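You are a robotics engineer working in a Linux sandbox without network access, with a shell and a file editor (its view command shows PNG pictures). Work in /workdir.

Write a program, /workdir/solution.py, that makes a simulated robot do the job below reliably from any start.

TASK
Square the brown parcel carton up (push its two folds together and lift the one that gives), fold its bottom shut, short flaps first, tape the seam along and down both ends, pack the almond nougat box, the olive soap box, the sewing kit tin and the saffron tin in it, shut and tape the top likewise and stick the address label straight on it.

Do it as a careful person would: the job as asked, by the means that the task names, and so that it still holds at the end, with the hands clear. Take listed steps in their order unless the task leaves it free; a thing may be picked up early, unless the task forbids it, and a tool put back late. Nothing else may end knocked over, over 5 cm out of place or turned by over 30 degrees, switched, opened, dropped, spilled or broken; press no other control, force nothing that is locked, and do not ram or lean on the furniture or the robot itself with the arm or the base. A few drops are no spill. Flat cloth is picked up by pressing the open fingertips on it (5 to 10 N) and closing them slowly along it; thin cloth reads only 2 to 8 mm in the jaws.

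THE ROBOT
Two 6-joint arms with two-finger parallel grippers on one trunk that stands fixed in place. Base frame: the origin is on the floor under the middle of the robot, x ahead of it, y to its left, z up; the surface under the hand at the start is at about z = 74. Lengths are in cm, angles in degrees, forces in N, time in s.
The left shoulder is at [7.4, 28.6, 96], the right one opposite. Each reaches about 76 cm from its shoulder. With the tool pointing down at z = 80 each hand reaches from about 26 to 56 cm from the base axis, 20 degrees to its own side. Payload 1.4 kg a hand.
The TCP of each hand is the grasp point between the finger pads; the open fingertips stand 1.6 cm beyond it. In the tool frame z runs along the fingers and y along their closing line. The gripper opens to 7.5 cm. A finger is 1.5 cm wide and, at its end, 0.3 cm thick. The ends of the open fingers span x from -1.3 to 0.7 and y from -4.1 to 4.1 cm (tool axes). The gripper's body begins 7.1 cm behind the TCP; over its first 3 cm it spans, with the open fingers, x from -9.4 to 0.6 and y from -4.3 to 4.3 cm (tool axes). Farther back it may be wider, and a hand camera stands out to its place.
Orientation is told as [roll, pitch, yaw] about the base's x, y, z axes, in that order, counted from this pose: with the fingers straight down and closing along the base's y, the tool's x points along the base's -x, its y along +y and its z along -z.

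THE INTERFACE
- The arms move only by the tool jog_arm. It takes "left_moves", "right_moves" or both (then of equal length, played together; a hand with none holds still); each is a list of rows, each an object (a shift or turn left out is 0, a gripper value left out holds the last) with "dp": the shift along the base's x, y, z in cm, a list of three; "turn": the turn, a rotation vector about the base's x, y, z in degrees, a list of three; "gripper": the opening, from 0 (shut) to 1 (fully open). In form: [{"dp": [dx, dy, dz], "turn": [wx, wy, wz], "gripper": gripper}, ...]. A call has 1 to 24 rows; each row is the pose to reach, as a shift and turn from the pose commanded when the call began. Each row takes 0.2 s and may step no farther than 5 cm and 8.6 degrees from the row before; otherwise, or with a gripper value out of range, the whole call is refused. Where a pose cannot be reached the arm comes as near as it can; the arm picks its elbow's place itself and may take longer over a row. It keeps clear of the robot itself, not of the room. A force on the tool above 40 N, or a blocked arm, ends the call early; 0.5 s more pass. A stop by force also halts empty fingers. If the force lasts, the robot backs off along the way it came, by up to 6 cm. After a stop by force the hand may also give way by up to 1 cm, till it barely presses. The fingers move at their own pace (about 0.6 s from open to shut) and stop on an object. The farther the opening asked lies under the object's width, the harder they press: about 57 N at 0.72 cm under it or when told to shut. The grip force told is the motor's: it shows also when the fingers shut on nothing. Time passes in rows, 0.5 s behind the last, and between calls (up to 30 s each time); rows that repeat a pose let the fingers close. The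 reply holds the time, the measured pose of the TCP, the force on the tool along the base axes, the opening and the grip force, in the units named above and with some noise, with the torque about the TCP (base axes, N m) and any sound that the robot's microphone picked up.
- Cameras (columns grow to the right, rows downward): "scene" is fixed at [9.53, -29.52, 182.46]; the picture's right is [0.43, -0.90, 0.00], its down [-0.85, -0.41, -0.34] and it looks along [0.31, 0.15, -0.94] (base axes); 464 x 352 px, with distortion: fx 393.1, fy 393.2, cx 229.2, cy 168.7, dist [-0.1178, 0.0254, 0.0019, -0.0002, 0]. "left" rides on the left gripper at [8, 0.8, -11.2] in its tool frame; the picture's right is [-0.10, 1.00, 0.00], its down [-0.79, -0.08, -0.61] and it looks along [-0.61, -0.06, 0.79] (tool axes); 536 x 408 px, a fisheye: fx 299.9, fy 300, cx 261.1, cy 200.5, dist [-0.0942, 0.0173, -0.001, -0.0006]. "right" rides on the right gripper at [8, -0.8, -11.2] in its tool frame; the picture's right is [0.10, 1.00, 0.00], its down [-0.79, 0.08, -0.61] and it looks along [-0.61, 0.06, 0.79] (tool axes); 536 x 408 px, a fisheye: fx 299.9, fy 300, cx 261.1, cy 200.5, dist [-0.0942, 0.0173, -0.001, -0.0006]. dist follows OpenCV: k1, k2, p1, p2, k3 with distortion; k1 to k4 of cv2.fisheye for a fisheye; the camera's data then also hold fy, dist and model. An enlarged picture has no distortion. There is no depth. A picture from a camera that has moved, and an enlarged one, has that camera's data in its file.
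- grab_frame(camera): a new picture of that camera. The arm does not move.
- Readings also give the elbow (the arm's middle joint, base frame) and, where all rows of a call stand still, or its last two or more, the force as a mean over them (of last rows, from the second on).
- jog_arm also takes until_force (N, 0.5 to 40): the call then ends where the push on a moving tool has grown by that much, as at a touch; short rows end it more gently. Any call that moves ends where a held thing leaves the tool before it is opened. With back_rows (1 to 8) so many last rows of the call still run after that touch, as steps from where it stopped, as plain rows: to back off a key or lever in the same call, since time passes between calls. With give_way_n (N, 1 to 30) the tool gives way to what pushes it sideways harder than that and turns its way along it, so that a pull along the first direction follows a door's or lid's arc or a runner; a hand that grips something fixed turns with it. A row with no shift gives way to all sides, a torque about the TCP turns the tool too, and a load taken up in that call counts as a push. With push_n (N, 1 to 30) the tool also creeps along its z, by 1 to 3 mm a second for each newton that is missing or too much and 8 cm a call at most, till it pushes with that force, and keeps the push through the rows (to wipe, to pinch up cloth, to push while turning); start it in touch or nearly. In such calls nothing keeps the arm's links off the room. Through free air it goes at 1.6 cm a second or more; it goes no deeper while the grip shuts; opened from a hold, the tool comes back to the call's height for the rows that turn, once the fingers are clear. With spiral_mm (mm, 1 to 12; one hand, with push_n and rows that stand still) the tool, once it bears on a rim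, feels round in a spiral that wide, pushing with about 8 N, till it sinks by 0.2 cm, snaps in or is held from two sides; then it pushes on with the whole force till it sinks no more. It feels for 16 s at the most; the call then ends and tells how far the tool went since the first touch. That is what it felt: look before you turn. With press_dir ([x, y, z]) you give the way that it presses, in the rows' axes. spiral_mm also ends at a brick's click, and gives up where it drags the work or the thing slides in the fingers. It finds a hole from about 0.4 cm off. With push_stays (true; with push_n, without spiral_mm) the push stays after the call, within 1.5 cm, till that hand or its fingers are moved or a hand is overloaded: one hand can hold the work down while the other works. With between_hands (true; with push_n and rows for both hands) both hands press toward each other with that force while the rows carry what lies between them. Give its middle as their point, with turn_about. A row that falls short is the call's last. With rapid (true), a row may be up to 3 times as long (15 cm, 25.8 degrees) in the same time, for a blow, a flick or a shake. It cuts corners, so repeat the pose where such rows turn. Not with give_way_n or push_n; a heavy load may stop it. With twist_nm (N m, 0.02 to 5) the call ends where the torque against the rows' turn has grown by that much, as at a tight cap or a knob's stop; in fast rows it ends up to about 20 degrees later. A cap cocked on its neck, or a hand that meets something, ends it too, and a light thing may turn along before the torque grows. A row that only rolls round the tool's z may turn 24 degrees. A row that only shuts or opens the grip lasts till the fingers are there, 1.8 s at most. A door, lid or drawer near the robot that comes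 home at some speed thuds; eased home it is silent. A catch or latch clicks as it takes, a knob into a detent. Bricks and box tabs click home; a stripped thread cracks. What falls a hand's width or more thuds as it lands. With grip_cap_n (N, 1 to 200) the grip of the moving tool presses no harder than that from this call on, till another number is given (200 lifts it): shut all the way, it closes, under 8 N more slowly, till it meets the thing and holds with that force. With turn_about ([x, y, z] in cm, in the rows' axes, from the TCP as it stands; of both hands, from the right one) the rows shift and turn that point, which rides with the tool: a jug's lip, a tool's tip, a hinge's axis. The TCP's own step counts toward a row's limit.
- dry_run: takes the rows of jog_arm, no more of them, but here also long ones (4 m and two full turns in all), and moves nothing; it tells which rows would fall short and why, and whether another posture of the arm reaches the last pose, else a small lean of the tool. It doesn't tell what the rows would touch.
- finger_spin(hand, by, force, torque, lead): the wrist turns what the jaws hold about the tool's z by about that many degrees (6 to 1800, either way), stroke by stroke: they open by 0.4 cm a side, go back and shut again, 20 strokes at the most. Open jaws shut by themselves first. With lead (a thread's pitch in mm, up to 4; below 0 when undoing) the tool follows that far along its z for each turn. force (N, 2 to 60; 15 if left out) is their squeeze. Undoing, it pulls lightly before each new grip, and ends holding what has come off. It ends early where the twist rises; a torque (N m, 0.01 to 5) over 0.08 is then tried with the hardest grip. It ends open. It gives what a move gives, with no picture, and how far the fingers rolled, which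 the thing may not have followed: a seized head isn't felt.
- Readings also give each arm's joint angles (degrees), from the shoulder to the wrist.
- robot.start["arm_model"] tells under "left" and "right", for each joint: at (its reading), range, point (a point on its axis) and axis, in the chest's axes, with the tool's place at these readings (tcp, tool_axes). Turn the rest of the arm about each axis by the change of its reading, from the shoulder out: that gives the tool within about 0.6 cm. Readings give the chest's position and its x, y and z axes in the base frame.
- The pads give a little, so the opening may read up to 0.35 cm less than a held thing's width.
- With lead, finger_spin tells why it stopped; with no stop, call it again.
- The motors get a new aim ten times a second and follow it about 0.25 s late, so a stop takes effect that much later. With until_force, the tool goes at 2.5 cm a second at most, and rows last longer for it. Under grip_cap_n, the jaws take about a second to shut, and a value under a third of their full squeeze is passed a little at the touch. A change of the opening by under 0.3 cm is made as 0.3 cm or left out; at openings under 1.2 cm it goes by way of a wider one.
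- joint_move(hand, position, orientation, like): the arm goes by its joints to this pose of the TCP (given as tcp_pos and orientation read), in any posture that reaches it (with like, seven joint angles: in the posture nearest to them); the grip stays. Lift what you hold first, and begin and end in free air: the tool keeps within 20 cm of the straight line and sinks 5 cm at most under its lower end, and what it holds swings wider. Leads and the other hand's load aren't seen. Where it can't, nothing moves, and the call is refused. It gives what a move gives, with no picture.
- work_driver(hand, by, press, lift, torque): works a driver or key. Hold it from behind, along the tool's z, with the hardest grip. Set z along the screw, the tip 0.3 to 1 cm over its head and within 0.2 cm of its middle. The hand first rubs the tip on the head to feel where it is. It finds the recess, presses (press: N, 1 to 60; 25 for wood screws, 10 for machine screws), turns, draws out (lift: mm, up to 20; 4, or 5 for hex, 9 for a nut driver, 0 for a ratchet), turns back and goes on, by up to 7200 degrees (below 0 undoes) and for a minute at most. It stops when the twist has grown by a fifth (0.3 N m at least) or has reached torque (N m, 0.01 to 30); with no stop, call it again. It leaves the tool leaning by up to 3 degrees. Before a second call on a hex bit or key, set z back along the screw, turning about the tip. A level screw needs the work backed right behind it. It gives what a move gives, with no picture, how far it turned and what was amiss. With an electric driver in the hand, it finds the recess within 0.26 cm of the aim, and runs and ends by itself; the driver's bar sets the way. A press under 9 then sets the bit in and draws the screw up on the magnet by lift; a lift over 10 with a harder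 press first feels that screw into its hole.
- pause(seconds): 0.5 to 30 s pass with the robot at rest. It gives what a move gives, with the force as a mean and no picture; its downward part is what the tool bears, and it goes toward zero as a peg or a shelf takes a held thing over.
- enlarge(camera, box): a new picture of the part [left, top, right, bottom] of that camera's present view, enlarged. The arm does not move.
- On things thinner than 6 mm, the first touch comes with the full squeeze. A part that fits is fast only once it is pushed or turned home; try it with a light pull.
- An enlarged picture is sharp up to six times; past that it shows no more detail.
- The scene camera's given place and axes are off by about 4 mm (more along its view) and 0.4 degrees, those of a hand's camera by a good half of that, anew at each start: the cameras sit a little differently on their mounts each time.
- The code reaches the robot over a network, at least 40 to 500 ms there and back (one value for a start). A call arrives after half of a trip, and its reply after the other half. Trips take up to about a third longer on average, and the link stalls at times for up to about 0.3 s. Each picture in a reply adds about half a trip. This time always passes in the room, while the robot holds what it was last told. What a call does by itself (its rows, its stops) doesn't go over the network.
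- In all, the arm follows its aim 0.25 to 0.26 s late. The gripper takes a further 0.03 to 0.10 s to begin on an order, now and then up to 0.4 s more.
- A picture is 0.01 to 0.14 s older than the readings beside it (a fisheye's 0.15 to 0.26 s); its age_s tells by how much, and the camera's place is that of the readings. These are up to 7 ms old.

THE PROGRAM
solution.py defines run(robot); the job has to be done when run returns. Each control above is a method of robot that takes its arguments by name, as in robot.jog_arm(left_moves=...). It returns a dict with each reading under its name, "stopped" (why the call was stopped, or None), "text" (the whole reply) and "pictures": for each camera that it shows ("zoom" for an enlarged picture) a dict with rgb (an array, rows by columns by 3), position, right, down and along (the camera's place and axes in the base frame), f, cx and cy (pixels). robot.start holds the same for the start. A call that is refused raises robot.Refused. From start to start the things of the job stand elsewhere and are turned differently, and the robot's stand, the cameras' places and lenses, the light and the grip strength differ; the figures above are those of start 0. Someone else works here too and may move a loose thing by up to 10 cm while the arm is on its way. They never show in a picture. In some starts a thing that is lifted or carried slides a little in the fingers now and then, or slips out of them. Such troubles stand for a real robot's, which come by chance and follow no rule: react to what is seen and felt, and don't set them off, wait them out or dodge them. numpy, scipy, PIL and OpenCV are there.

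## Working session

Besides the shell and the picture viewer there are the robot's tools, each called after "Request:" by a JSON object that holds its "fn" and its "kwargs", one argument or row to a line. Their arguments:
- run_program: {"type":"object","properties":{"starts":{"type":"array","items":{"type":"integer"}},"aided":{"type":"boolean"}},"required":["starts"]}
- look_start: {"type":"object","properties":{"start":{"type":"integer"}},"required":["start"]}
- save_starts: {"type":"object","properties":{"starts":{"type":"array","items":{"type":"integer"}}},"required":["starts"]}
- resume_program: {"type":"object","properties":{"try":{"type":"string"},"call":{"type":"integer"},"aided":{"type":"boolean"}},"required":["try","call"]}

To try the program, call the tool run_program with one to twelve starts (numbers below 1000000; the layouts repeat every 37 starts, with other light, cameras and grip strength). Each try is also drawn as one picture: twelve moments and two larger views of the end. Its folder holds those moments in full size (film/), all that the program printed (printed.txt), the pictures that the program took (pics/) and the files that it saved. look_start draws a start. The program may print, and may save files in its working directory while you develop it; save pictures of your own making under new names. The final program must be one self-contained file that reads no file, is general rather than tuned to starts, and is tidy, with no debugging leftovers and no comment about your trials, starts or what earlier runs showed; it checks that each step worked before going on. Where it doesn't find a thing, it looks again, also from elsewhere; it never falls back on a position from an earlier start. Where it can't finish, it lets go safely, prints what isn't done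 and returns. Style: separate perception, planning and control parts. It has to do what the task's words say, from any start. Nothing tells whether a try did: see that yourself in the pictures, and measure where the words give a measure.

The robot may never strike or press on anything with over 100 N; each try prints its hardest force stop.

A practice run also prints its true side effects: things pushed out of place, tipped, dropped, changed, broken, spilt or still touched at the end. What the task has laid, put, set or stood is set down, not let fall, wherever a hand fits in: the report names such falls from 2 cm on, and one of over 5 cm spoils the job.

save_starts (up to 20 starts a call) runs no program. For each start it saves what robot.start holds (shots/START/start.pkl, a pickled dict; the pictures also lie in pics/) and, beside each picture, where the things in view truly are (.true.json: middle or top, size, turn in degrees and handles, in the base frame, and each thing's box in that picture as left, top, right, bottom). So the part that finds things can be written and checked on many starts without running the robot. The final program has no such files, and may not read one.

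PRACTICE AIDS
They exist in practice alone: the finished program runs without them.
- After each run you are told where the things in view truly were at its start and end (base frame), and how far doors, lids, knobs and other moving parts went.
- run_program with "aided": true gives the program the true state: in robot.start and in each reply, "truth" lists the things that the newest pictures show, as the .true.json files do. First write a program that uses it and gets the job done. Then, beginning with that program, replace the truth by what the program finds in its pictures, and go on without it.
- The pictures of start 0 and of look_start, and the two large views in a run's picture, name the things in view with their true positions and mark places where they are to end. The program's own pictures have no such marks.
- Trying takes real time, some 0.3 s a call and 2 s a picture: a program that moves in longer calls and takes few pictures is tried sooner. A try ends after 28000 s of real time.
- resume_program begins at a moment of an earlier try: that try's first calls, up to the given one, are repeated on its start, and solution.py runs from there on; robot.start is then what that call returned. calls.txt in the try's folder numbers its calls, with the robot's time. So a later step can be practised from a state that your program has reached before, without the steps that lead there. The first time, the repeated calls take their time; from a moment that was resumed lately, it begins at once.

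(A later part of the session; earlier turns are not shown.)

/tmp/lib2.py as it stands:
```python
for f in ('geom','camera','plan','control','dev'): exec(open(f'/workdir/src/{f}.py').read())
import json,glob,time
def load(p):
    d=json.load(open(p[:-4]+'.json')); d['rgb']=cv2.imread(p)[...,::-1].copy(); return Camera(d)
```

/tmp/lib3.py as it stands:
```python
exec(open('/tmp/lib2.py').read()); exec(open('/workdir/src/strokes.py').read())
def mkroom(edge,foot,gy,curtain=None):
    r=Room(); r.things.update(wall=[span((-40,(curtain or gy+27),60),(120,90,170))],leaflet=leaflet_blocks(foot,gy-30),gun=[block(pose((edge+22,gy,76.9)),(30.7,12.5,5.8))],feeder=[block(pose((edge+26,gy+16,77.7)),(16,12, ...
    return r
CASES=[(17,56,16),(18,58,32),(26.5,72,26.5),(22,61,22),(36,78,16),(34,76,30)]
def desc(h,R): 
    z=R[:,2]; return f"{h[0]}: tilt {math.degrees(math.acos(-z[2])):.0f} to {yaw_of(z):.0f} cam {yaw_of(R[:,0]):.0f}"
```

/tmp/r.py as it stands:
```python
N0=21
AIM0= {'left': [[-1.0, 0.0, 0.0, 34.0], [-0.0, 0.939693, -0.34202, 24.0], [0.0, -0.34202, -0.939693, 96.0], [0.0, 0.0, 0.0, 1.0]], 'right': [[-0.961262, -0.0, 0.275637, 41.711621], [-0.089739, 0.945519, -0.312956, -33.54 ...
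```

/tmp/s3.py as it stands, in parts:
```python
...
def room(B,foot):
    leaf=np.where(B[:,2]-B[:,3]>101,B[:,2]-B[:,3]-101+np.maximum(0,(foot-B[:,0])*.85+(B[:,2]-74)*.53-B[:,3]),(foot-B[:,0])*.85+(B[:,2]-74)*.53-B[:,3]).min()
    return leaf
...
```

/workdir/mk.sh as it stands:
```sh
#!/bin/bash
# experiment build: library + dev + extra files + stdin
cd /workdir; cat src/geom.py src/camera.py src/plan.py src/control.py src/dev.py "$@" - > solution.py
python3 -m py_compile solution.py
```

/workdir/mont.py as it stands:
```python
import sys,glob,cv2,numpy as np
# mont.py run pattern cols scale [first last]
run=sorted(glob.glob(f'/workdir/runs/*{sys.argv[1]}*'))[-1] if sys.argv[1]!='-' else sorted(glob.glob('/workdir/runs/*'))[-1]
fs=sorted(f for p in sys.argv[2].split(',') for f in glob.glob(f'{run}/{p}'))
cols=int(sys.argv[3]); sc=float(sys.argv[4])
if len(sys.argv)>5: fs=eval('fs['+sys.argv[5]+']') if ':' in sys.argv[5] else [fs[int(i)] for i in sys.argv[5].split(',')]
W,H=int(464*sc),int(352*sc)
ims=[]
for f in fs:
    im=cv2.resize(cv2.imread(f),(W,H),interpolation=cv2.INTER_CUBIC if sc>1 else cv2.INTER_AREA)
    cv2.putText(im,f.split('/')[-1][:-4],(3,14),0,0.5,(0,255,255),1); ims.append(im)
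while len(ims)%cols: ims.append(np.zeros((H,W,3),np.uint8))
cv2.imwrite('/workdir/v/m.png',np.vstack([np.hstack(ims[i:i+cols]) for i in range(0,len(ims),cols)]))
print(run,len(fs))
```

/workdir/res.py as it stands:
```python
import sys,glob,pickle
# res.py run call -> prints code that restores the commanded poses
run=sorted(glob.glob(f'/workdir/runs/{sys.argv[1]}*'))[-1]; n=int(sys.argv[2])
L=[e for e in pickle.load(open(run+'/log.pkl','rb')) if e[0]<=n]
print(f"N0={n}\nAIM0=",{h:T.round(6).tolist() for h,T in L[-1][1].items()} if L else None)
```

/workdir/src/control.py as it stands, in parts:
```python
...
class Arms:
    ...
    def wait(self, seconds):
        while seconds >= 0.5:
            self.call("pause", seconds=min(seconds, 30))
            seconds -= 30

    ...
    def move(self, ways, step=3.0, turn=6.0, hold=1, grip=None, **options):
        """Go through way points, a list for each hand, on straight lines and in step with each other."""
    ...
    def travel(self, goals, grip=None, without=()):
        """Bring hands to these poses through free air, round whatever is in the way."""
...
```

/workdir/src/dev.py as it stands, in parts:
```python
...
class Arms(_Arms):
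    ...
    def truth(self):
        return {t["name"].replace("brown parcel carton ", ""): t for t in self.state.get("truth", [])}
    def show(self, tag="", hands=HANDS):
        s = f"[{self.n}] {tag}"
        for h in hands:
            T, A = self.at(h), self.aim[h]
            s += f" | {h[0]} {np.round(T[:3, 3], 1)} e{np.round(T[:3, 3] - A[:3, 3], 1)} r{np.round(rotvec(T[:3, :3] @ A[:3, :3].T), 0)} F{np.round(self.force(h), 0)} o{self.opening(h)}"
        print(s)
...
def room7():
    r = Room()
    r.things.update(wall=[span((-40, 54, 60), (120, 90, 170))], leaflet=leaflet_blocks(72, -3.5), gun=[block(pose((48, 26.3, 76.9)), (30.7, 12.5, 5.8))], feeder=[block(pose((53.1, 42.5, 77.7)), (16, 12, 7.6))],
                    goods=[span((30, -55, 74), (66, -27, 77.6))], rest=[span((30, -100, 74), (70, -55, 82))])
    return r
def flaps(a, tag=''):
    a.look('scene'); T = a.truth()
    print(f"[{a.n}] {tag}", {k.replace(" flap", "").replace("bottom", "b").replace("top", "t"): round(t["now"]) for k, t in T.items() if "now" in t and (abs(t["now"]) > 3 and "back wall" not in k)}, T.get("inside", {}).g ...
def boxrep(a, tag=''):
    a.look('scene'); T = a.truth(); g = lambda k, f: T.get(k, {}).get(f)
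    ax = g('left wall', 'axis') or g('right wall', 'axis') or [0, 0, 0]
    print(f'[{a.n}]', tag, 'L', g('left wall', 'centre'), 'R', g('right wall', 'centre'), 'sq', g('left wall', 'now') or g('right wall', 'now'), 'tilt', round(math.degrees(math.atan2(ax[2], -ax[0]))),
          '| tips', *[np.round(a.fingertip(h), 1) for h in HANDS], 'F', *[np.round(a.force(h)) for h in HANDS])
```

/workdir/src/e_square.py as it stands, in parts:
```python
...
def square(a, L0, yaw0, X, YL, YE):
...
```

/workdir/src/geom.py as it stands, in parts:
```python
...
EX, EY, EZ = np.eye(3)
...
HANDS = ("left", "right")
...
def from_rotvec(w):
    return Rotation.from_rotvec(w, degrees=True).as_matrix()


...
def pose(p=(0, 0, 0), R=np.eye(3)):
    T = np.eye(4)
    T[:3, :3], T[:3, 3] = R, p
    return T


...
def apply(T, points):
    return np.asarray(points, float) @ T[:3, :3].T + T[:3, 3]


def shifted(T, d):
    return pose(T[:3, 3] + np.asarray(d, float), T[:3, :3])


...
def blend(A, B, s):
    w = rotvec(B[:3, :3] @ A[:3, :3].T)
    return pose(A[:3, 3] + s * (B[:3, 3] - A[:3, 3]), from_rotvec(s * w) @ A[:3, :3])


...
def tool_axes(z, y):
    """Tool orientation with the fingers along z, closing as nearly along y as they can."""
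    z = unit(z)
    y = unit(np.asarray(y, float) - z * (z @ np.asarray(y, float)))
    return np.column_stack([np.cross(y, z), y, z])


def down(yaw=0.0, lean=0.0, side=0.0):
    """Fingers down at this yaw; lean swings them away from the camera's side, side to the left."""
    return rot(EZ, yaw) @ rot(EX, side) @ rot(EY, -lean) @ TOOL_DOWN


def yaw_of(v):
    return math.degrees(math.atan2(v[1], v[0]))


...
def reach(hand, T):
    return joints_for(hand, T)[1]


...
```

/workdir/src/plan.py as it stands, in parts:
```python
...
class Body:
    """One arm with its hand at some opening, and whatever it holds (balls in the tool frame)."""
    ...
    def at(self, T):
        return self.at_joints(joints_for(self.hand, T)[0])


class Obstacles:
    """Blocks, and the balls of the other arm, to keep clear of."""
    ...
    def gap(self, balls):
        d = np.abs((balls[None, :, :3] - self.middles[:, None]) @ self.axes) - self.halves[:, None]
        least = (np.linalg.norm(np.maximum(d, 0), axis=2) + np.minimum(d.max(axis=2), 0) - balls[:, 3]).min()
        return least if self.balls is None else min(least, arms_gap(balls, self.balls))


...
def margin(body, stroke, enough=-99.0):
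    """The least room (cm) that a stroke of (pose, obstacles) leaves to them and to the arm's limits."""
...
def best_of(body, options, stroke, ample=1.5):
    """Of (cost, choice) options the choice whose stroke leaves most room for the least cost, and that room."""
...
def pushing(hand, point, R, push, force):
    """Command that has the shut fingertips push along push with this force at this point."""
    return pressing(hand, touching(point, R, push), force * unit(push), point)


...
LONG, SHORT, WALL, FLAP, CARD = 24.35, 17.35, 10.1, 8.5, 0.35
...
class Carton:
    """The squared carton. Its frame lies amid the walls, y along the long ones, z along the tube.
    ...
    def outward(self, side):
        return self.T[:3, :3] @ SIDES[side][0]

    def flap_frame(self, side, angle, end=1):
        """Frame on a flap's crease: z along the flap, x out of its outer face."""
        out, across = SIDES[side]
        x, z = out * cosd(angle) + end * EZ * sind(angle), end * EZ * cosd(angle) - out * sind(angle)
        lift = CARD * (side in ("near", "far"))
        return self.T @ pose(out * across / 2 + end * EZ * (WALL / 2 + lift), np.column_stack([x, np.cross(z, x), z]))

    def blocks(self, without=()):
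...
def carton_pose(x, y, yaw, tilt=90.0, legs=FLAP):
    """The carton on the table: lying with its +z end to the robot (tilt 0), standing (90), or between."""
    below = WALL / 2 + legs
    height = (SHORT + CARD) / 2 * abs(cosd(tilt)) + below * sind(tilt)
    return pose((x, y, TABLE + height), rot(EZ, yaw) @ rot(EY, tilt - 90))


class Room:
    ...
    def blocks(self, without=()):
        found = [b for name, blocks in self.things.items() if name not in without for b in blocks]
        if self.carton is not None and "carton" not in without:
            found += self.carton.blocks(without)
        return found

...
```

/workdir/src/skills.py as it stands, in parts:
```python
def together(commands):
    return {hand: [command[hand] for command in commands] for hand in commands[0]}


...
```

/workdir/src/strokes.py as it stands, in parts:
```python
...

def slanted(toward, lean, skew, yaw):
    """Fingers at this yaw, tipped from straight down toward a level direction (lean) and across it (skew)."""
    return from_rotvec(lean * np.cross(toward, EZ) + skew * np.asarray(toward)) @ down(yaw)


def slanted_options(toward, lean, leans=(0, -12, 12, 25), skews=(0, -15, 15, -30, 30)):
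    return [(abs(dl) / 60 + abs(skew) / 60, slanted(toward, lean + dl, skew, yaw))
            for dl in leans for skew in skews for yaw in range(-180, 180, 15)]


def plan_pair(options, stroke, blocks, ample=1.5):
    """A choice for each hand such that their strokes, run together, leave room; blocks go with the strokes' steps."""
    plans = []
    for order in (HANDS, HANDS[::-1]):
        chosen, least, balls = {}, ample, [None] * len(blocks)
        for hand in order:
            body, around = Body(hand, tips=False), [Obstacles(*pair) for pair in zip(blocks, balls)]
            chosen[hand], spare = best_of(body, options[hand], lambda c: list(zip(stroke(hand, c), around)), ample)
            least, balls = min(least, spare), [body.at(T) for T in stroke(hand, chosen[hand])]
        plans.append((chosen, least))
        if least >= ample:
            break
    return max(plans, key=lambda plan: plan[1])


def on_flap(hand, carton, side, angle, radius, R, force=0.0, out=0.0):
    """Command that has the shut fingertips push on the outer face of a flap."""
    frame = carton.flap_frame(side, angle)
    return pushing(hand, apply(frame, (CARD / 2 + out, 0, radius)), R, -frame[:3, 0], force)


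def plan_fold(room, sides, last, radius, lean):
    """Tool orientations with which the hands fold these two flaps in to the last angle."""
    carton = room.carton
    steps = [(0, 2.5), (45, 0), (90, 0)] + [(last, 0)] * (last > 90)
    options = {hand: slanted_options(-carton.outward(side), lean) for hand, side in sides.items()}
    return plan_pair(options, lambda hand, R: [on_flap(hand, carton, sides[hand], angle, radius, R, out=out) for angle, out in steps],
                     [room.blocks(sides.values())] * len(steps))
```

```bash
cd /workdir; cat > /tmp/t.py <<'EOF'
exec(open('/tmp/lib3.py').read())
for edge,foot,gy in CASES[:5:2]:
  r=mkroom(edge,foot,gy)
  for yaw in (-45,-30):
   for legs in (8.5,):
    c=r.carton=Carton(carton_pose(max(edge+13,35),gy-24,yaw,90,legs),0,0 if legs>1 else 90); t=time.time()
    O=Obstacles(r.blocks(['left','right']))
    for h in HANDS:
      s=''
      for ang,out in ((0,2.5),(45,0),(90,0),(120,0),(150,0)):
        B=Body(h,tips=False)
        R,m=best_of(B,slanted_options(-c.outward(h),20),lambda R:[(on_flap(h,c,h,ang,5.5,R,out=out),O)],3)
        T=on_flap(h,c,h,ang,5.5,R,out=out)
        s+=f" | {ang}: r{reach(h,T)/4:.1f} g{O.gap(B.at(T)):.1f} {desc(h,R)[3:]}"
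      print(edge,yaw,h[0],s)
EOF
python3 /tmp/t.py
```

```text
17 -45 l  | 0: r3.2 g4.6 tilt 17 to -73 cam 44 | 45: r3.9 g3.0 tilt 25 to -98 cam -138 | 90: r4.4 g3.0 tilt 35 to -110 cam 94 | 120: r7.2 g2.6 tilt 25 to -98 cam 74 | 150: r2.3 g2.1 tilt 8 to -135 cam 45
17 -45 r  | 0: r4.4 g6.8 tilt 20 to 45 cam 92 | 45: r8.0 g3.1 tilt 20 to 45 cam 163 | 90: r10.0 g4.2 tilt 20 to 45 cam -135 | 120: r11.6 g3.6 tilt 20 to 45 cam -135 | 150: r9.7 g2.1 tilt 8 to 45 cam -135
17 -30 l  | 0: r4.0 g4.0 tilt 25 to -83 cam 42 | 45: r6.1 g3.6 tilt 25 to -83 cam 106 | 90: r3.3 g3.2 tilt 20 to -120 cam -120 | 120: r3.8 g3.6 tilt 20 to -120 cam 60 | 150: r4.1 g2.1 tilt 8 to -120 cam 60
17 -30 r  | 0: r3.6 g6.8 tilt 20 to 60 cam 76 | 45: r3.6 g3.5 tilt 20 to 60 cam 92 | 90: r9.5 g4.2 tilt 20 to 60 cam -120 | 120: r11.0 g3.6 tilt 20 to 60 cam -120 | 150: r9.4 g2.1 tilt 8 to 60 cam -120
26.5 -45 l  | 0: r3.8 g3.9 tilt 36 to -79 cam 54 | 45: r4.4 g3.0 tilt 17 to -73 cam 59 | 90: r4.7 g2.7 tilt 25 to -98 cam 74 | 120: r2.5 g4.2 tilt 8 to -135 cam 45 | 150: r3.4 g2.1 tilt 8 to -135 cam 45
26.5 -45 r  | 0: r6.3 g5.0 tilt 20 to 45 cam 121 | 45: r8.4 g3.1 tilt 20 to 45 cam 163 | 90: r9.2 g4.2 tilt 20 to 45 cam -135 | 120: r10.9 g3.6 tilt 20 to 45 cam -135 | 150: r8.0 g2.1 tilt 8 to 45 cam -135
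26.5 -30 l  | 0: r3.4 g5.0 tilt 25 to -83 cam 57 | 45: r4.8 g3.6 tilt 25 to -83 cam 106 | 90: r6.4 g3.0 tilt 35 to -95 cam 109 | 120: r3.3 g3.6 tilt 20 to -120 cam 60 | 150: r4.7 g2.1 tilt 8 to -120 cam 60
26.5 -30 r  | 0: r5.0 g6.8 tilt 20 to 60 cam 107 | 45: r7.7 g3.1 tilt 20 to 60 cam 178 | 90: r8.8 g4.2 tilt 20 to 60 cam -120 | 120: r10.5 g3.6 tilt 20 to 60 cam -120 | 150: r7.8 g2.1 tilt 8 to 60 cam -120
36 -45 l  | 0: r0.0 g3.3 tilt 31 to -60 cam -94 | 45: r0.9 g0.7 tilt 36 to -79 cam 40 | 90: r1.0 g0.5 tilt 36 to -79 cam 70 | 120: r0.7 g0.3 tilt 44 to -92 cam 70 | 150: r0.6 g-0.0 tilt 44 to -92 cam -128
36 -45 r  | 0: r5.5 g6.8 tilt 20 to 45 cam 92 | 45: r7.3 g3.1 tilt 20 to 45 cam 163 | 90: r8.4 g4.2 tilt 20 to 45 cam -135 | 120: r10.0 g3.6 tilt 20 to 45 cam -135 | 150: r7.3 g2.1 tilt 8 to 45 cam -135
36 -30 l  | 0: r3.2 g3.9 tilt 36 to -64 cam 69 | 45: r2.2 g2.6 tilt 44 to -77 cam -155 | 90: r2.8 g2.0 tilt 54 to -86 cam 150 | 120: r2.1 g0.8 tilt 25 to -83 cam -107 | 150: r1.4 g1.2 tilt 17 to -58 cam 59
36 -30 r  | 0: r3.3 g6.8 tilt 20 to 60 cam 76 | 45: r4.8 g3.5 tilt 20 to 60 cam 92 | 90: r7.2 g4.2 tilt 20 to 60 cam -120 | 120: r8.8 g3.6 tilt 20 to 60 cam -120 | 150: r6.6 g2.1 tilt 8 to 60 cam -120
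```

```bash
cd /workdir; python3 - <<'EOF'
s=open('src/strokes.py').read()
s=s[:s.index('def slanted(')]
s+='''def slanted_options(toward, lean, leans=(0, -12, 12, 25), skews=(0, -15, 15, -30, 30)):
    """Tool orientations as (cost, rotation), the cheapest tipped by lean from straight down toward a level direction."""
    return [(abs(dl) / 60 + abs(skew) / 60, from_rotvec((lean + dl) * np.cross(toward, EZ) + skew * toward) @ down(yaw))
            for dl in leans for skew in skews for yaw in range(-180, 180, 15)]


def plan_way(body, options, steps, ample=1.5):
    """An orientation for each step (a function from orientation to pose, obstacles) and the room they leave."""
    costs, axes = np.array([cost for cost, _ in options]), np.array([R for _, R in options])
    turns = np.degrees(np.arccos(np.clip((np.einsum("aij,bij->ab", axes, axes) - 1) / 2, -1, 1)))
    turns = np.where(turns < 35, turns / 40, 99)
    total, links, rooms = np.zeros(len(axes)), [], []
    for command, obstacles in steps:
        links.append(np.argmin(turns + total, axis=1))
        rooms.append(np.array([margin(body, [(command(R), obstacles)], -1.0) for R in axes]))
        total = np.min(turns + total, axis=1) + costs / len(steps) + 2 * np.maximum(ample - rooms[-1], 0) ** 2
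    way = [np.argmin(total)]
    for link in links[:0:-1]:
        way.insert(0, link[way[0]])
    return [axes[k] for k in way], min(room[k] for room, k in zip(rooms, way))


def plan_pair(options, commands, blocks, ample=1.5):
    """Orientations for strokes that the two hands make together; blocks go with the strokes' steps."""
    plans = []
    for order in (HANDS, HANDS[::-1]):
        chosen, least, balls = {}, ample, [None] * len(blocks)
        for hand in order:
            body, around = Body(hand, tips=False), [Obstacles(*pair) for pair in zip(blocks, balls)]
            chosen[hand], spare = plan_way(body, options[hand], list(zip(commands[hand], around)), ample)
            least, balls = min(least, spare), [body.at(command(R)) for command, R in zip(commands[hand], chosen[hand])]
        plans.append((chosen, least))
        if least > 0.7 * ample:
            break
    return max(plans, key=lambda plan: plan[1])


def between(x, marks, axes):
    """The orientation at x of a stroke that has these orientations at these marks."""
    k = np.interp(x, marks, range(len(marks)))
    low = min(int(k), len(marks) - 2)
    return blend(pose(R=axes[low]), pose(R=axes[low + 1]), k - low)[:3, :3]


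class Fold:
    """Both hands fold two opposite flaps in with their shut fingertips."""

    def __init__(self, room, sides, last, radius, lean):
        self.carton, self.sides, self.radius = room.carton, sides, radius
        self.marks = [-25, 45, 90] + [(90 + last) / 2, last] * (last > 90)
        options = {hand: slanted_options(-self.carton.outward(side), lean) for hand, side in sides.items()}
        commands = {hand: [lambda R, h=hand, a=angle: self.command(h, a, R) for angle in self.marks] for hand in sides}
        self.axes, self.spare = plan_pair(options, commands, [room.blocks(sides.values())] * len(self.marks))

    def command(self, hand, angle, R, force=0.0):
        frame = self.carton.flap_frame(self.sides[hand], angle)
        return pushing(hand, apply(frame, (CARD / 2, 0, self.radius)), R, -frame[:3, 0], force)

    def at(self, angle, force=0.0):
        return {hand: self.command(hand, angle, between(angle, self.marks, self.axes[hand]), force) for hand in self.sides}
'''
open('src/strokes.py','w').write(s)
EOF
cat > /tmp/t.py <<'EOF'
exec(open('/tmp/lib3.py').read())
for edge,foot,gy in CASES:
  r=mkroom(edge,foot,gy)
  for legs in (8.5,.7):
    r.carton=Carton(carton_pose(max(edge+10,35),gy-23,-45,90,legs),0,0 if legs>1 else 90); t=time.time()
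    f=Fold(r,dict(left='left',right='right'),150 if legs>1 else 135,5.5,15)
    r.carton.upper.update(left=95,right=95)
    g=Fold(r,dict(left='near',right='far'),90,5.8,35)
    print(edge,foot,gy,legs,'short',round(f.spare,1),*[desc(h,f.axes[h][k]) for h in HANDS for k in (0,-1)],'| long',round(g.spare,1),*[desc(h,g.axes[h][-1]) for h in HANDS],round(time.time()-t,1))
EOF
python3 /tmp/t.py
```

```text
17 56 16 8.5 short 1.1 l: tilt 15 to -56 cam 59 l: tilt 15 to -56 cam 59 r: tilt 40 to 45 cam -135 r: tilt 21 to 90 cam -137 | long 1.5 l: tilt 35 to -45 cam 20 r: tilt 27 to 102 cam 89 4.7
17 56 16 0.7 short 1.2 l: tilt 3 to -135 cam 45 l: tilt 3 to -135 cam 45 r: tilt 40 to 45 cam -135 r: tilt 27 to 45 cam -135 | long 1.5 l: tilt 35 to -45 cam 20 r: tilt 38 to 112 cam 140 4.8
18 58 32 8.5 short 1.1 l: tilt 15 to -56 cam 59 l: tilt 15 to -56 cam 59 r: tilt 40 to 45 cam -135 r: tilt 21 to 90 cam -137 | long 1.5 l: tilt 35 to -45 cam 33 r: tilt 38 to 112 cam 103 4.8
18 58 32 0.7 short 1.5 l: tilt 15 to -135 cam 61 l: tilt 15 to -135 cam 61 r: tilt 40 to 45 cam -135 r: tilt 27 to 45 cam -135 | long 1.5 l: tilt 35 to -45 cam 33 r: tilt 38 to 112 cam 140 4.8
26.5 72 26.5 8.5 short 1.1 l: tilt 15 to -56 cam 59 l: tilt 15 to -56 cam 59 r: tilt 40 to 45 cam -135 r: tilt 21 to 90 cam -137 | long 1.5 l: tilt 35 to -45 cam 33 r: tilt 27 to 102 cam 105 4.5
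26.5 72 26.5 0.7 short 1.2 l: tilt 3 to -135 cam 45 l: tilt 3 to -135 cam 45 r: tilt 40 to 45 cam -135 r: tilt 27 to 45 cam -135 | long 1.5 l: tilt 35 to -45 cam 33 r: tilt 38 to 112 cam 140 4.7
22 61 22 8.5 short 1.1 l: tilt 15 to -56 cam 59 l: tilt 15 to -56 cam 59 r: tilt 40 to 45 cam -135 r: tilt 21 to 90 cam -137 | long 1.5 l: tilt 35 to -45 cam 33 r: tilt 27 to 102 cam 105 4.7
22 61 22 0.7 short 1.3 l: tilt 15 to -135 cam 45 l: tilt 15 to -135 cam 45 r: tilt 40 to 45 cam -135 r: tilt 27 to 45 cam -135 | long 1.5 l: tilt 35 to -45 cam 33 r: tilt 38 to 112 cam 140 4.8
36 78 16 8.5 short 0.5 l: tilt 30 to -51 cam 44 l: tilt 15 to -56 cam 45 r: tilt 40 to 45 cam -135 r: tilt 27 to 45 cam -135 | long 1.5 l: tilt 35 to -45 cam 33 r: tilt 38 to 82 cam 92 7.3
36 78 16 0.7 short 1.2 l: tilt 30 to -51 cam 44 l: tilt 15 to -56 cam 45 r: tilt 40 to 45 cam -135 r: tilt 31 to 74 cam -139 | long 1.5 l: tilt 35 to -45 cam 33 r: tilt 46 to 94 cam 110 4.6
34 76 30 8.5 short 1.1 l: tilt 15 to -56 cam 59 l: tilt 15 to -56 cam 59 r: tilt 40 to 45 cam -135 r: tilt 21 to 90 cam -137 | long 1.5 l: tilt 35 to -45 cam 45 r: tilt 46 to 94 cam 110 4.6
34 76 30 0.7 short 1.5 l: tilt 21 to -90 cam 58 l: tilt 21 to -90 cam 58 r: tilt 40 to 45 cam -135 r: tilt 27 to 45 cam -135 | long 1.5 l: tilt 35 to -45 cam 45 r: tilt 46 to 94 cam 110 4.5
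```

```bash
cd /workdir; cat >> src/skills.py <<'EOF'


def fold_flaps(arms, sides, last, radius, lean, force, seconds=0):
    fold = Fold(arms.room, sides, last, radius, lean)
    print('fold spare', fold.spare)
    arms.travel({hand: shifted(T, 3 * EZ) for hand, T in fold.at(-25).items()}, grip=dict.fromkeys(HANDS, 0))
    arms.move(together([fold.at(angle, np.interp(angle, (0, 70), (1, force))) for angle in range(-20, last + 1, 10)]),
              step=2.0, turn=5.0, hold=3)
    flaps(arms, 'folded'); arms.show()
    arms.wait(seconds)
    arms.move(together([fold.at(angle) for angle in np.linspace(last, 30, 7)]), step=2.5, hold=0)
    arms.room.carton.upper.update(dict.fromkeys(sides.values(), 95 if last > 90 else 47))
    flaps(arms, 'let go')
EOF
python3 res.py 084 37 > /tmp/r.py; ./mk.sh src/strokes.py src/skills.py /tmp/r.py <<'EOF'
def run(robot):
    a=Arms(robot,room7()); a.room.carton=Carton(carton_pose(41.8,-.7,-45.7))
    fold_flaps(a,dict(left='left',right='right'),150,5.5,15,6); boxrep(a)
    fold_flaps(a,dict(left='near',right='far'),90,5.8,35,7); boxrep(a)
EOF
```

```text
(no output)
```

Request:
{"fn": "resume_program", "kwargs": {
  "try": "084_start7",
  "call": 37,
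  "aided": true
}}

```text
start 7: the program ran to its end; ended at 107 s after 16 calls; force stops 0; side effects: parcel front bottom is still touched; parcel back bottom is still touched; picture: runs/085_start7/film.png
truly, at the start (base frame, cm): brown parcel carton middle [46.0, 4.5, 74.2], turned -90.0 degrees; almond nougat box middle [60.4, -43.7, 75.3], turned -1.0 degrees; brown parcel carton inside top [41.5, 4.5, 82.8], turned -90.0 degrees; olive soap box middle [39.0, -31.2, 75.7], turned -88.0 degrees; sewing kit tin middle [51.2, -30.5, 75.2], turned -71.0 degrees; saffron tin middle [36.4, -46.7, 75.2], turned -98.0 degrees; address label middle [50.5, 42.5, 81.5], turned -90.0 degrees; drawer front panel middle [38.3, -70.0, 77.6], turned -90.0 degrees; softener insert middle [42.5, -53.6, 75.9], turned -87.0 degrees; label feeder middle [53.1, 42.5, 77.7], turned -90.0 degrees; liquid detergent gate middle [55.0, -54.0, 76.8], turned -85.0 degrees; red tape gun middle [49.4, 26.5, 76.9], turned 0.0 degrees; soap drawer body middle [54.6, -70.0, 76.4], turned -90.0 degrees; bleach insert middle [41.5, -85.9, 75.9], turned -94.0 degrees; brown parcel carton left bottom flap middle [37.0, 8.0, 74.9], turned to 0.0 degrees (shut 90.0, open 0.0); brown parcel carton left wall middle [46.0, 8.0, 74.9], turned to 2.0 degrees (shut 90.0, open 0.0)
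truly, at the end (base frame, cm): brown parcel carton middle [36.4, 2.9, 87.9], turned -126.0 degrees; almond nougat box middle [60.4, -43.7, 75.3], turned -1.0 degrees; brown parcel carton inside top [43.4, -2.3, 92.3], turned -126.0 degrees; olive soap box middle [39.0, -31.2, 75.7], turned -88.0 degrees; sewing kit tin middle [51.2, -30.5, 75.2], turned -71.0 degrees; saffron tin middle [36.4, -46.7, 75.2], turned -98.0 degrees; address label middle [50.5, 42.5, 81.5], turned -90.0 degrees; brown parcel carton front bottom flap middle [36.0, 2.9, 97.3], turned to -5.7 degrees (shut 90.0, open 0.0); brown parcel carton back bottom flap middle [52.6, -4.2, 97.3], turned to -3.8 degrees (shut 90.0, open 0.0); brown parcel carton right bottom flap middle [37.6, -9.6, 96.5], turned to 13.7 degrees (shut 90.0, open 0.0); brown parcel carton left bottom flap middle [50.8, 7.6, 96.8], turned to 23.6 degrees (shut 90.0, open 0.0); brown parcel carton back wall middle [52.4, -3.8, 87.9], turned to 76.5 degrees (shut 90.0, open 0.0); brown parcel carton left wall middle [51.6, 9.4, 88.2], turned to 103.5 degrees (shut 90.0, open 0.0); brown parcel carton right wall middle [37.3, -10.4, 87.6], turned to 103.5 degrees (shut 90.0, open 0.0); brown parcel carton front top flap middle [36.1, 3.4, 78.6], turned to -6.9 degrees (shut 90.0, open 0.0); brown parcel carton left top flap middle [51.7, 9.7, 79.3], turned to -1.5 degrees (shut 90.0, open 0.0)
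truly, parts that move: brown parcel carton left bottom flap turns from 90 (shut) to 0 (open) degrees: 0 at the start, -0.1 to 45.3 on the way, 23.6 at the end; brown parcel carton left wall turns from 90 (shut) to 0 (open) degrees: 2 at the start, 2 to 103.5 on the way, 103.5 at the end; brown parcel carton right wall turns from 90 (shut) to 0 (open) degrees: 79.4 at the start, 50.7 to 103.5 on the way, 103.5 at the end; brown parcel carton right bottom flap turns from 90 (shut) to 0 (open) degrees: -0 at the start, -0 to 31.6 on the way, 13.7 at the end; brown parcel carton right top flap turns from 90 (shut) to 0 (open) degrees: -0.1 at the start, -9.3 to -0.1 on the way, -1.4 at the end; brown parcel carton left top flap turns from 90 (shut) to 0 (open) degrees: -0 at the start, -1.5 to -0 on the way, -1.5 at the end; brown parcel carton back wall turns from 90 (shut) to 0 (open) degrees: 100.6 at the start, 76.5 to 129.2 on the way, 76.5 at the end; brown parcel carton back bottom flap turns from 90 (shut) to 0 (open) degrees: -0 at the start, -20.5 to 1 on the way, -3.8 at the end
fold spare 0.9976323024337312
  !! reach 38 left -10.1 [ 24.  55.  14.  98.  82. -95.]
  SHORT 39 left  row 2 (row 2: joint 4 at its end (1 is at the shoulder); short by 1.6 cm and 5.0 degrees)
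[42] folded {'left b': 45, 'left wall': 51, 'right b': 32, 'right wall': 51, 'front b': -33, 'back b': -20, 'right t': -9} [50.0, 0.5, 91.7] -106.0
[42]  | l [49.7  7.  95. ] e[ 0.5 -1.2  6.1] r[-5. -5.  0.] F[-1.  1. 18.] o0.0 | r [37.8 -8.8 93.6] e[5.4 1.1 5.2] r[  4. -17.   2.] F[-0. -4. 21.] o0.0
[44] let go {'left b': 24, 'right b': 14, 'left wall': 59, 'front b': -16, 'right wall': 59, 'back b': -8} [44.7, 0.9, 92.1] -100.0
[45]  L [45.1, 8.8, 87.6] R [40.5, -15.1, 87.6] sq 59.4 tilt 90 | tips [46.4  7.9 96.4] [34.7 -7.8 97. ] F [-7.  4. -3.] [3. 2. 1.]
fold spare 1.5
[50] folded {'front b': -6, 'right b': 14, 'left b': 24, 'front t': -14, 'left wall': 101, 'right wall': 101} [43.9, -2.9, 91.8] -118.0
[50]  | l [36.3  4.2 93.8] e[-1.2 -0.3  3.3] r[-2. -0. -1.] F[-16.   7.  18.] o0.0 | r [ 49.7  -5.2 101.6] e[ 6.8 -0.9 10.3] r[  9. -20.  -3.] F[  1. -12.  25.] o0.0
[52] let go {'front b': -6, 'back b': -4, 'right b': 14, 'left b': 24, 'left wall': 104, 'right wall': 104, 'front t': -7} [43.4, -2.3, 92.3] -126.0
[53]  L [51.5, 9.4, 88.2] R [37.3, -10.4, 87.6] sq 103.5 tilt 89 | tips [36.1  4.3 96.5] [ 48.4  -4.5 102.2] F [ 2. -4.  2.] [-1.  1. 10.]
```

```bash
cd /workdir; cat runs/085_start7/calls.txt | tail -18 | cut -c1-150; ls runs/085_start7/film runs/085_start7/pics; python3 mont.py 085 'film/*.png' 4 0.8
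```

```text
36 67.2 s grab_frame
37 67.2 s grab_frame
38 77.6 s jog_arm
39 78.6 s jog_arm
40 84.0 s jog_arm
41 85.1 s jog_arm
42 85.2 s grab_frame
43 88.4 s jog_arm
44 88.6 s grab_frame
45 88.7 s grab_frame
46 96.0 s jog_arm
47 99.0 s jog_arm
48 100.2 s jog_arm
49 103.9 s jog_arm
50 104.0 s grab_frame
51 106.4 s jog_arm
52 106.5 s grab_frame
53 106.6 s grab_frame
runs/085_start7/film:
00_44s.png
01_50s.png
02_60s.png
03_66s.png
04_78s.png
05_84s.png
06_89s.png
07_89s.png
08_104s.png
09_104s.png
10_107s.png
11_107s.png

runs/085_start7/pics:
050_scene.json
050_scene.png
057_scene.json
057_scene.png
059_scene.json
059_scene.png
060_scene.json
060_scene.png
067_scene.json
067_scene.png
069_scene.json
069_scene.png
070_scene.json
070_scene.png
/workdir/runs/085_start7 12
```

View /workdir/v/m.png

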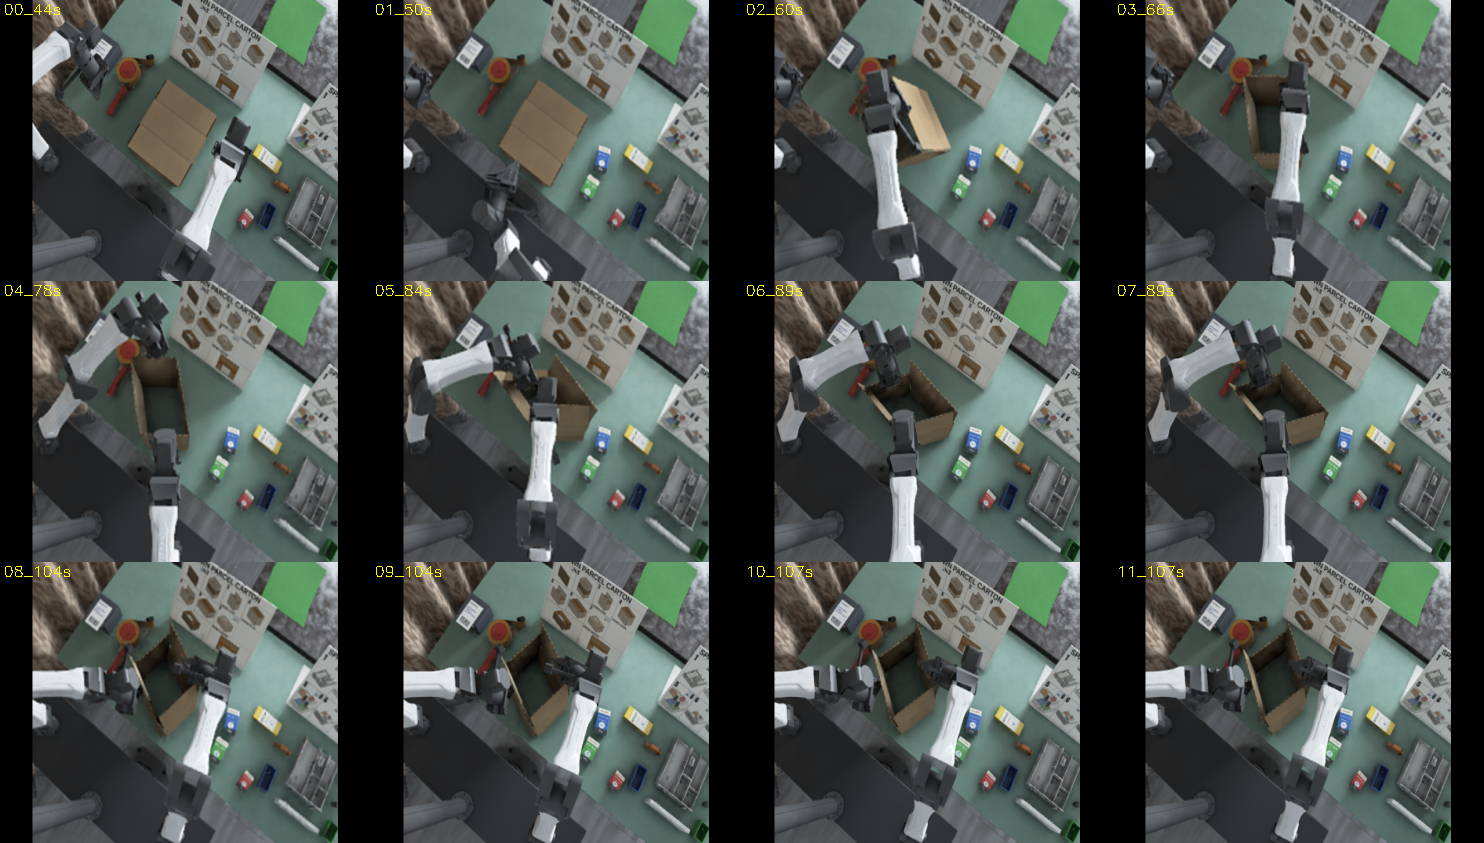

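```bash
cd /workdir; python3 - <<'EOF'
s=open('src/strokes.py').read()
s=s.replace('''def slanted_options(toward, lean, leans=(0, -12, 12, 25), skews=(0, -15, 15, -30, 30)):''','''def slanted_options(toward, lean, yaws=range(-180, 180, 15)):''')
s=s.replace('''for dl in leans for skew in skews for yaw in range(-180, 180, 15)]''','''for dl in (0, -12, 12, 25) for skew in (0, -10, 10, -20, 20, -32, 32) for yaw in yaws]''')
s=s.replace('def plan_pair(options, commands, blocks, ample=1.5):','def plan_pair(options, commands, blocks, opening, ample=1.5):').replace('body, around = Body(hand, tips=False), [Obs','body, around = Body(hand, opening, tips=False), [Obs')
s=s[:s.index('class Fold')]
s+='''class Fold:
    """Both hands fold two opposite flaps in. Open fingertips lie side by side on a flap and keep the tube square."""

    def __init__(self, room, sides, last, radius, lean, opening):
        self.carton, self.sides, self.radius, self.opening = room.carton, sides, radius, opening
        self.marks = [-45, 10, 50, 90] + [(90 + last) / 2, last] * (last > 90)
        options, commands = {}, {}
        for hand, side in sides.items():
            inward = -self.carton.outward(side)
            options[hand] = slanted_options(inward, lean, yaw_of(inward) + np.arange(0, 360, 180 if opening else 20))
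            commands[hand] = [lambda R, h=hand, a=angle: self.command(h, a, R) for angle in self.marks]
        blocks = [room.blocks()] + [room.blocks(sides.values())] * (len(self.marks) - 1)
        self.axes, self.spare = plan_pair(options, commands, blocks, opening)

    def command(self, hand, angle, R, force=0.0):
        frame = self.carton.flap_frame(self.sides[hand], angle)
        if self.opening:
            normal = self.carton.flap_frame(self.sides[hand], np.interp(angle, (0, 40, 90), (0, 40, 0)))[:3, 0]
            line = np.cross(normal, R[:, 2])
            R = tool_axes(R[:, 2], line * (line @ R[:, 1]))
        return pushing(hand, apply(frame, (CARD / 2, 0, self.radius)), R, -frame[:3, 0], force)

    def at(self, angle, force=0.0):
        return {hand: self.command(hand, angle, between(angle, self.marks, self.axes[hand]), force) for hand in self.sides}
'''
open('src/strokes.py','w').write(s)
s=open('src/skills.py').read()
s=s[:s.index('def fold_flaps')]
s+='''def fold_flaps(arms, sides, last, radius, lean, opening, force, seconds=0):
    fold = Fold(arms.room, sides, last, radius, lean, opening)
    print('fold spare', fold.spare, *[np.round(fold.axes[h][k][:,2],2) for h in HANDS for k in (1,-1)])
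    arms.travel(fold.at(-45), grip=dict.fromkeys(HANDS, opening))
    way = [fold.at(angle, np.interp(angle, (0, 70), (1, force))) for angle in range(-30, last + 1, 10)]
    for k in range(0, len(way), 5):
        arms.move(together(way[k:k + 5]), step=2.0, turn=5.0, hold=2)
        flaps(arms, 'folded')
    arms.show()
    arms.wait(seconds)
    arms.move(together([fold.at(angle) for angle in np.linspace(last, 10, 7)]), step=2.5, hold=0)
    arms.room.carton.upper.update(dict.fromkeys(sides.values(), 95 if last > 90 else 47))
    flaps(arms, 'let go')
'''
open('src/skills.py','w').write(s)
EOF
sed -i 's/5.5,15)/5.5,15,7.5)/; s/5.8,35)/5.8,35,0)/' /tmp/t.py; python3 /tmp/t.py | cut -c1-200
./mk.sh src/strokes.py src/skills.py /tmp/r.py <<'EOF'
def run(robot):
    a=Arms(robot,room7()); a.room.carton=Carton(carton_pose(41.8,-.7,-45.7))
    fold_flaps(a,dict(left='left',right='right'),150,5.5,15,7.5,6); boxrep(a)
    if a.truth()['left bottom flap']['now']<80: return
    fold_flaps(a,dict(left='near',right='far'),90,5.8,35,0,7); boxrep(a)
EOF
```

```text
17 56 16 8.5 short 1.5 l: tilt 25 to -82 cam 42 l: tilt 18 to -101 cam 44 r: tilt 40 to 45 cam -135 r: tilt 15 to 45 cam -135 | long 1.5 l: tilt 35 to -45 cam 135 r: tilt 47 to 93 cam 177 3.3
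17 56 16 0.7 short 1.5 l: tilt 18 to -101 cam 44 l: tilt 18 to -101 cam 44 r: tilt 40 to 45 cam -135 r: tilt 27 to 45 cam -135 | long 1.4 l: tilt 35 to -45 cam 135 r: tilt 36 to 119 cam 90 3.1
18 58 32 8.5 short 0.3 l: tilt 25 to -82 cam -138 l: tilt 41 to -121 cam -139 r: tilt 15 to 45 cam -135 r: tilt 15 to 45 cam -135 | long 1.2 l: tilt 35 to -45 cam 135 r: tilt 40 to 105 cam 162 3.7
18 58 32 0.7 short 0.5 l: tilt 18 to -101 cam -136 l: tilt 27 to -135 cam -135 r: tilt 15 to 45 cam -135 r: tilt 15 to 45 cam -135 | long 1.5 l: tilt 35 to -45 cam 135 r: tilt 40 to 105 cam 180 3.7
26.5 72 26.5 8.5 short 0.6 l: tilt 10 to -62 cam 45 l: tilt 10 to -62 cam 45 r: tilt 40 to 45 cam -135 r: tilt 18 to 79 cam -136 | long 1.5 l: tilt 35 to -45 cam 135 r: tilt 36 to 119 cam 90 3.6
26.5 72 26.5 0.7 short 0.9 l: tilt 3 to -135 cam 45 l: tilt 3 to -135 cam 45 r: tilt 40 to 45 cam -135 r: tilt 27 to 45 cam -135 | long 1.5 l: tilt 35 to -45 cam 135 r: tilt 36 to 119 cam 90 3.8
22 61 22 8.5 short 1.1 l: tilt 18 to -101 cam 44 l: tilt 18 to -101 cam 44 r: tilt 40 to 45 cam -135 r: tilt 15 to 45 cam -135 | long 1.5 l: tilt 35 to -45 cam 135 r: tilt 40 to 105 cam 92 3.2
22 61 22 0.7 short 1.5 l: tilt 15 to -135 cam 45 l: tilt 15 to -135 cam 45 r: tilt 40 to 45 cam -135 r: tilt 27 to 45 cam -135 | long 1.5 l: tilt 35 to -45 cam 135 r: tilt 36 to 119 cam 90 3.0
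36 78 16 8.5 short 0.2 l: tilt 32 to -50 cam -136 l: tilt 20 to -54 cam -136 r: tilt 41 to 59 cam -139 r: tilt 27 to 45 cam -135 | long 1.5 l: tilt 35 to -45 cam 135 r: tilt 40 to 105 cam 92 3.3
36 78 16 0.7 short 1.0 l: tilt 35 to -70 cam 41 l: tilt 10 to -62 cam 45 r: tilt 40 to 45 cam -135 r: tilt 27 to 45 cam -135 | long 1.4 l: tilt 35 to -45 cam 135 r: tilt 40 to 105 cam 68 3.3
34 76 30 8.5 short 0.2 l: tilt 32 to -50 cam -136 l: tilt 10 to -62 cam -135 r: tilt 41 to 59 cam -139 r: tilt 27 to 45 cam -135 | long 1.1 l: tilt 35 to -45 cam 135 r: tilt 40 to 105 cam 118 3.6
34 76 30 0.7 short 0.0 l: tilt 20 to -54 cam -136 l: tilt 29 to -115 cam -138 r: tilt 15 to 45 cam -135 r: tilt 15 to 45 cam -135 | long 1.5 l: tilt 35 to -45 cam 135 r: tilt 47 to 93 cam -136 3.6
```

Request:
{"fn": "resume_program", "kwargs": {
  "try": "084_start7",
  "call": 37,
  "aided": true
}}

```text
start 7: the program ran to its end; ended at 91 s after 14 calls; force stops 0; side effects: parcel left bottom is still touched; picture: runs/086_start7/film.png
truly, at the start (base frame, cm): brown parcel carton middle [46.0, 4.5, 74.2], turned -90.0 degrees; almond nougat box middle [60.4, -43.7, 75.3], turned -1.0 degrees; brown parcel carton inside top [41.5, 4.5, 82.8], turned -90.0 degrees; olive soap box middle [39.0, -31.2, 75.7], turned -88.0 degrees; sewing kit tin middle [51.2, -30.5, 75.2], turned -71.0 degrees; saffron tin middle [36.4, -46.7, 75.2], turned -98.0 degrees; address label middle [50.5, 42.5, 81.5], turned -90.0 degrees; drawer front panel middle [38.3, -70.0, 77.6], turned -90.0 degrees; softener insert middle [42.5, -53.6, 75.9], turned -87.0 degrees; label feeder middle [53.1, 42.5, 77.7], turned -90.0 degrees; liquid detergent gate middle [55.0, -54.0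, 76.8], turned -85.0 degrees; red tape gun middle [49.4, 26.5, 76.9], turned 0.0 degrees; soap drawer body middle [54.6, -70.0, 76.4], turned -90.0 degrees; bleach insert middle [41.5, -85.9, 75.9], turned -94.0 degrees; brown parcel carton left bottom flap middle [37.0, 8.0, 74.9], turned to 0.0 degrees (shut 90.0, open 0.0); brown parcel carton left wall middle [46.0, 8.0, 74.9], turned to 2.0 degrees (shut 90.0, open 0.0)
truly, at the end (base frame, cm): brown parcel carton middle [42.6, 12.7, 87.6], turned -139.0 degrees; almond nougat box middle [60.4, -43.7, 75.3], turned -1.0 degrees; brown parcel carton inside top [48.4, 6.2, 92.1], turned -139.0 degrees; olive soap box middle [39.0, -31.2, 75.7], turned -88.0 degrees; sewing kit tin middle [51.2, -30.5, 75.2], turned -71.0 degrees; saffron tin middle [36.4, -46.7, 75.2], turned -98.0 degrees; address label middle [50.5, 42.5, 81.5], turned -90.0 degrees; brown parcel carton left bottom flap middle [54.0, 11.4, 93.9], turned to 69.0 degrees (shut 90.0, open 0.0); brown parcel carton front bottom flap middle [42.5, 12.7, 97.0], turned to -1.5 degrees (shut 90.0, open 0.0); brown parcel carton back bottom flap middle [53.5, -1.0, 97.0], turned to -1.3 degrees (shut 90.0, open 0.0); brown parcel carton right bottom flap middle [39.5, -1.7, 96.6], turned to 9.4 degrees (shut 90.0, open 0.0); brown parcel carton back wall middle [53.5, -0.9, 87.6], turned to 92.9 degrees (shut 90.0, open 0.0); brown parcel carton right wall middle [38.9, -2.2, 87.6], turned to 87.1 degrees (shut 90.0, open 0.0); brown parcel carton left top flap middle [57.2, 13.9, 78.7], turned to -0.0 degrees (shut 90.0, open 0.0); brown parcel carton front top flap middle [42.7, 12.6, 78.3], turned to 1.3 degrees (shut 90.0, open 0.0); brown parcel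 carton back top flap middle [53.5, -0.9, 78.3], turned to -0.6 degrees (shut 90.0, open 0.0)
truly, parts that move: brown parcel carton left bottom flap turns from 90 (shut) to 0 (open) degrees: 0 at the start, -0.1 to 72.6 on the way, 69 at the end; brown parcel carton left wall turns from 90 (shut) to 0 (open) degrees: 2 at the start, 2 to 97.3 on the way, 87.1 at the end; brown parcel carton back bottom flap turns from 90 (shut) to 0 (open) degrees: 1 at the start, -6.6 to 1 on the way, -1.3 at the end; brown parcel carton right bottom flap turns from 90 (shut) to 0 (open) degrees: -0 at the start, -0 to 15.8 on the way, 9.4 at the end; brown parcel carton back wall turns from 90 (shut) to 0 (open) degrees: 101.5 at the start, 82.7 to 101.5 on the way, 92.9 at the end; brown parcel carton front bottom flap turns from 90 (shut) to 0 (open) degrees: 0 at the start, -7.1 to 1.8 on the way, -1.5 at the end; brown parcel carton right wall turns from 90 (shut) to 0 (open) degrees: 78.5 at the start, 78.5 to 97.3 on the way, 87.1 at the end; brown parcel carton back top flap turns from 90 (shut) to 0 (open) degrees: 0.1 at the start, -0.6 to 0.1 on the way, -0.6 at the end
fold spare 0.3663158242595955 [ 0.2  -0.28 -0.94] [ 0.08 -0.16 -0.98] [ 0.46  0.45 -0.77] [ 0.06  0.3  -0.95]
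[42] folded {'right b': 10, 'right wall': 97, 'left wall': 97} [42.0, -3.5, 92.1] -136.0
[44] folded {'left b': 50, 'right b': 14, 'right wall': 93, 'left wall': 93, 'front b': -7} [43.7, -1.3, 92.1] -139.0
[46] folded {'left b': 73, 'right b': 16, 'right wall': 94, 'left wall': 94, 'front b': -4, 'back b': -7} [43.4, -0.9, 92.1] -139.0
[48] folded {'left b': 69, 'left wall': 90, 'right wall': 90} [49.6, 6.4, 92.1] -134.0
[48]  | l [49.2  7.7 87.7] e[-0.  -0.4 -1.2] r[-0.  1. -0.] F[-1.  1.  1.] o7.5 | r [ 32.1 -10.   88.3] e[-0.1 -0.  -0.1] r[-0. -0.  0.] F[-1. -0.  0.] o7.49
[50] let go {'left b': 69, 'right b': 9, 'left wall': 87, 'right wall': 87} [48.4, 6.2, 92.1] -139.0
[51]  L [57.2, 13.9, 87.6] R [38.9, -2.2, 87.6] sq 87.1 tilt 90 | tips [50.4  7.5 96.3] [33.2 -9.  97.4] F [-3.  2. -1.] [2. 3. 1.]
```

```bash
cd /workdir; python3 - <<'EOF'
import cv2,glob,numpy as np
fs=sorted(glob.glob('runs/086_start7/pics/*scene.png'))[-6:-2]
cv2.imwrite('v/m.png',np.hstack([cv2.resize(cv2.imread(f)[40:250,90:290],None,fx=2,fy=2,interpolation=cv2.INTER_CUBIC) for f in fs]))
EOF
```

```text
(no output)
```

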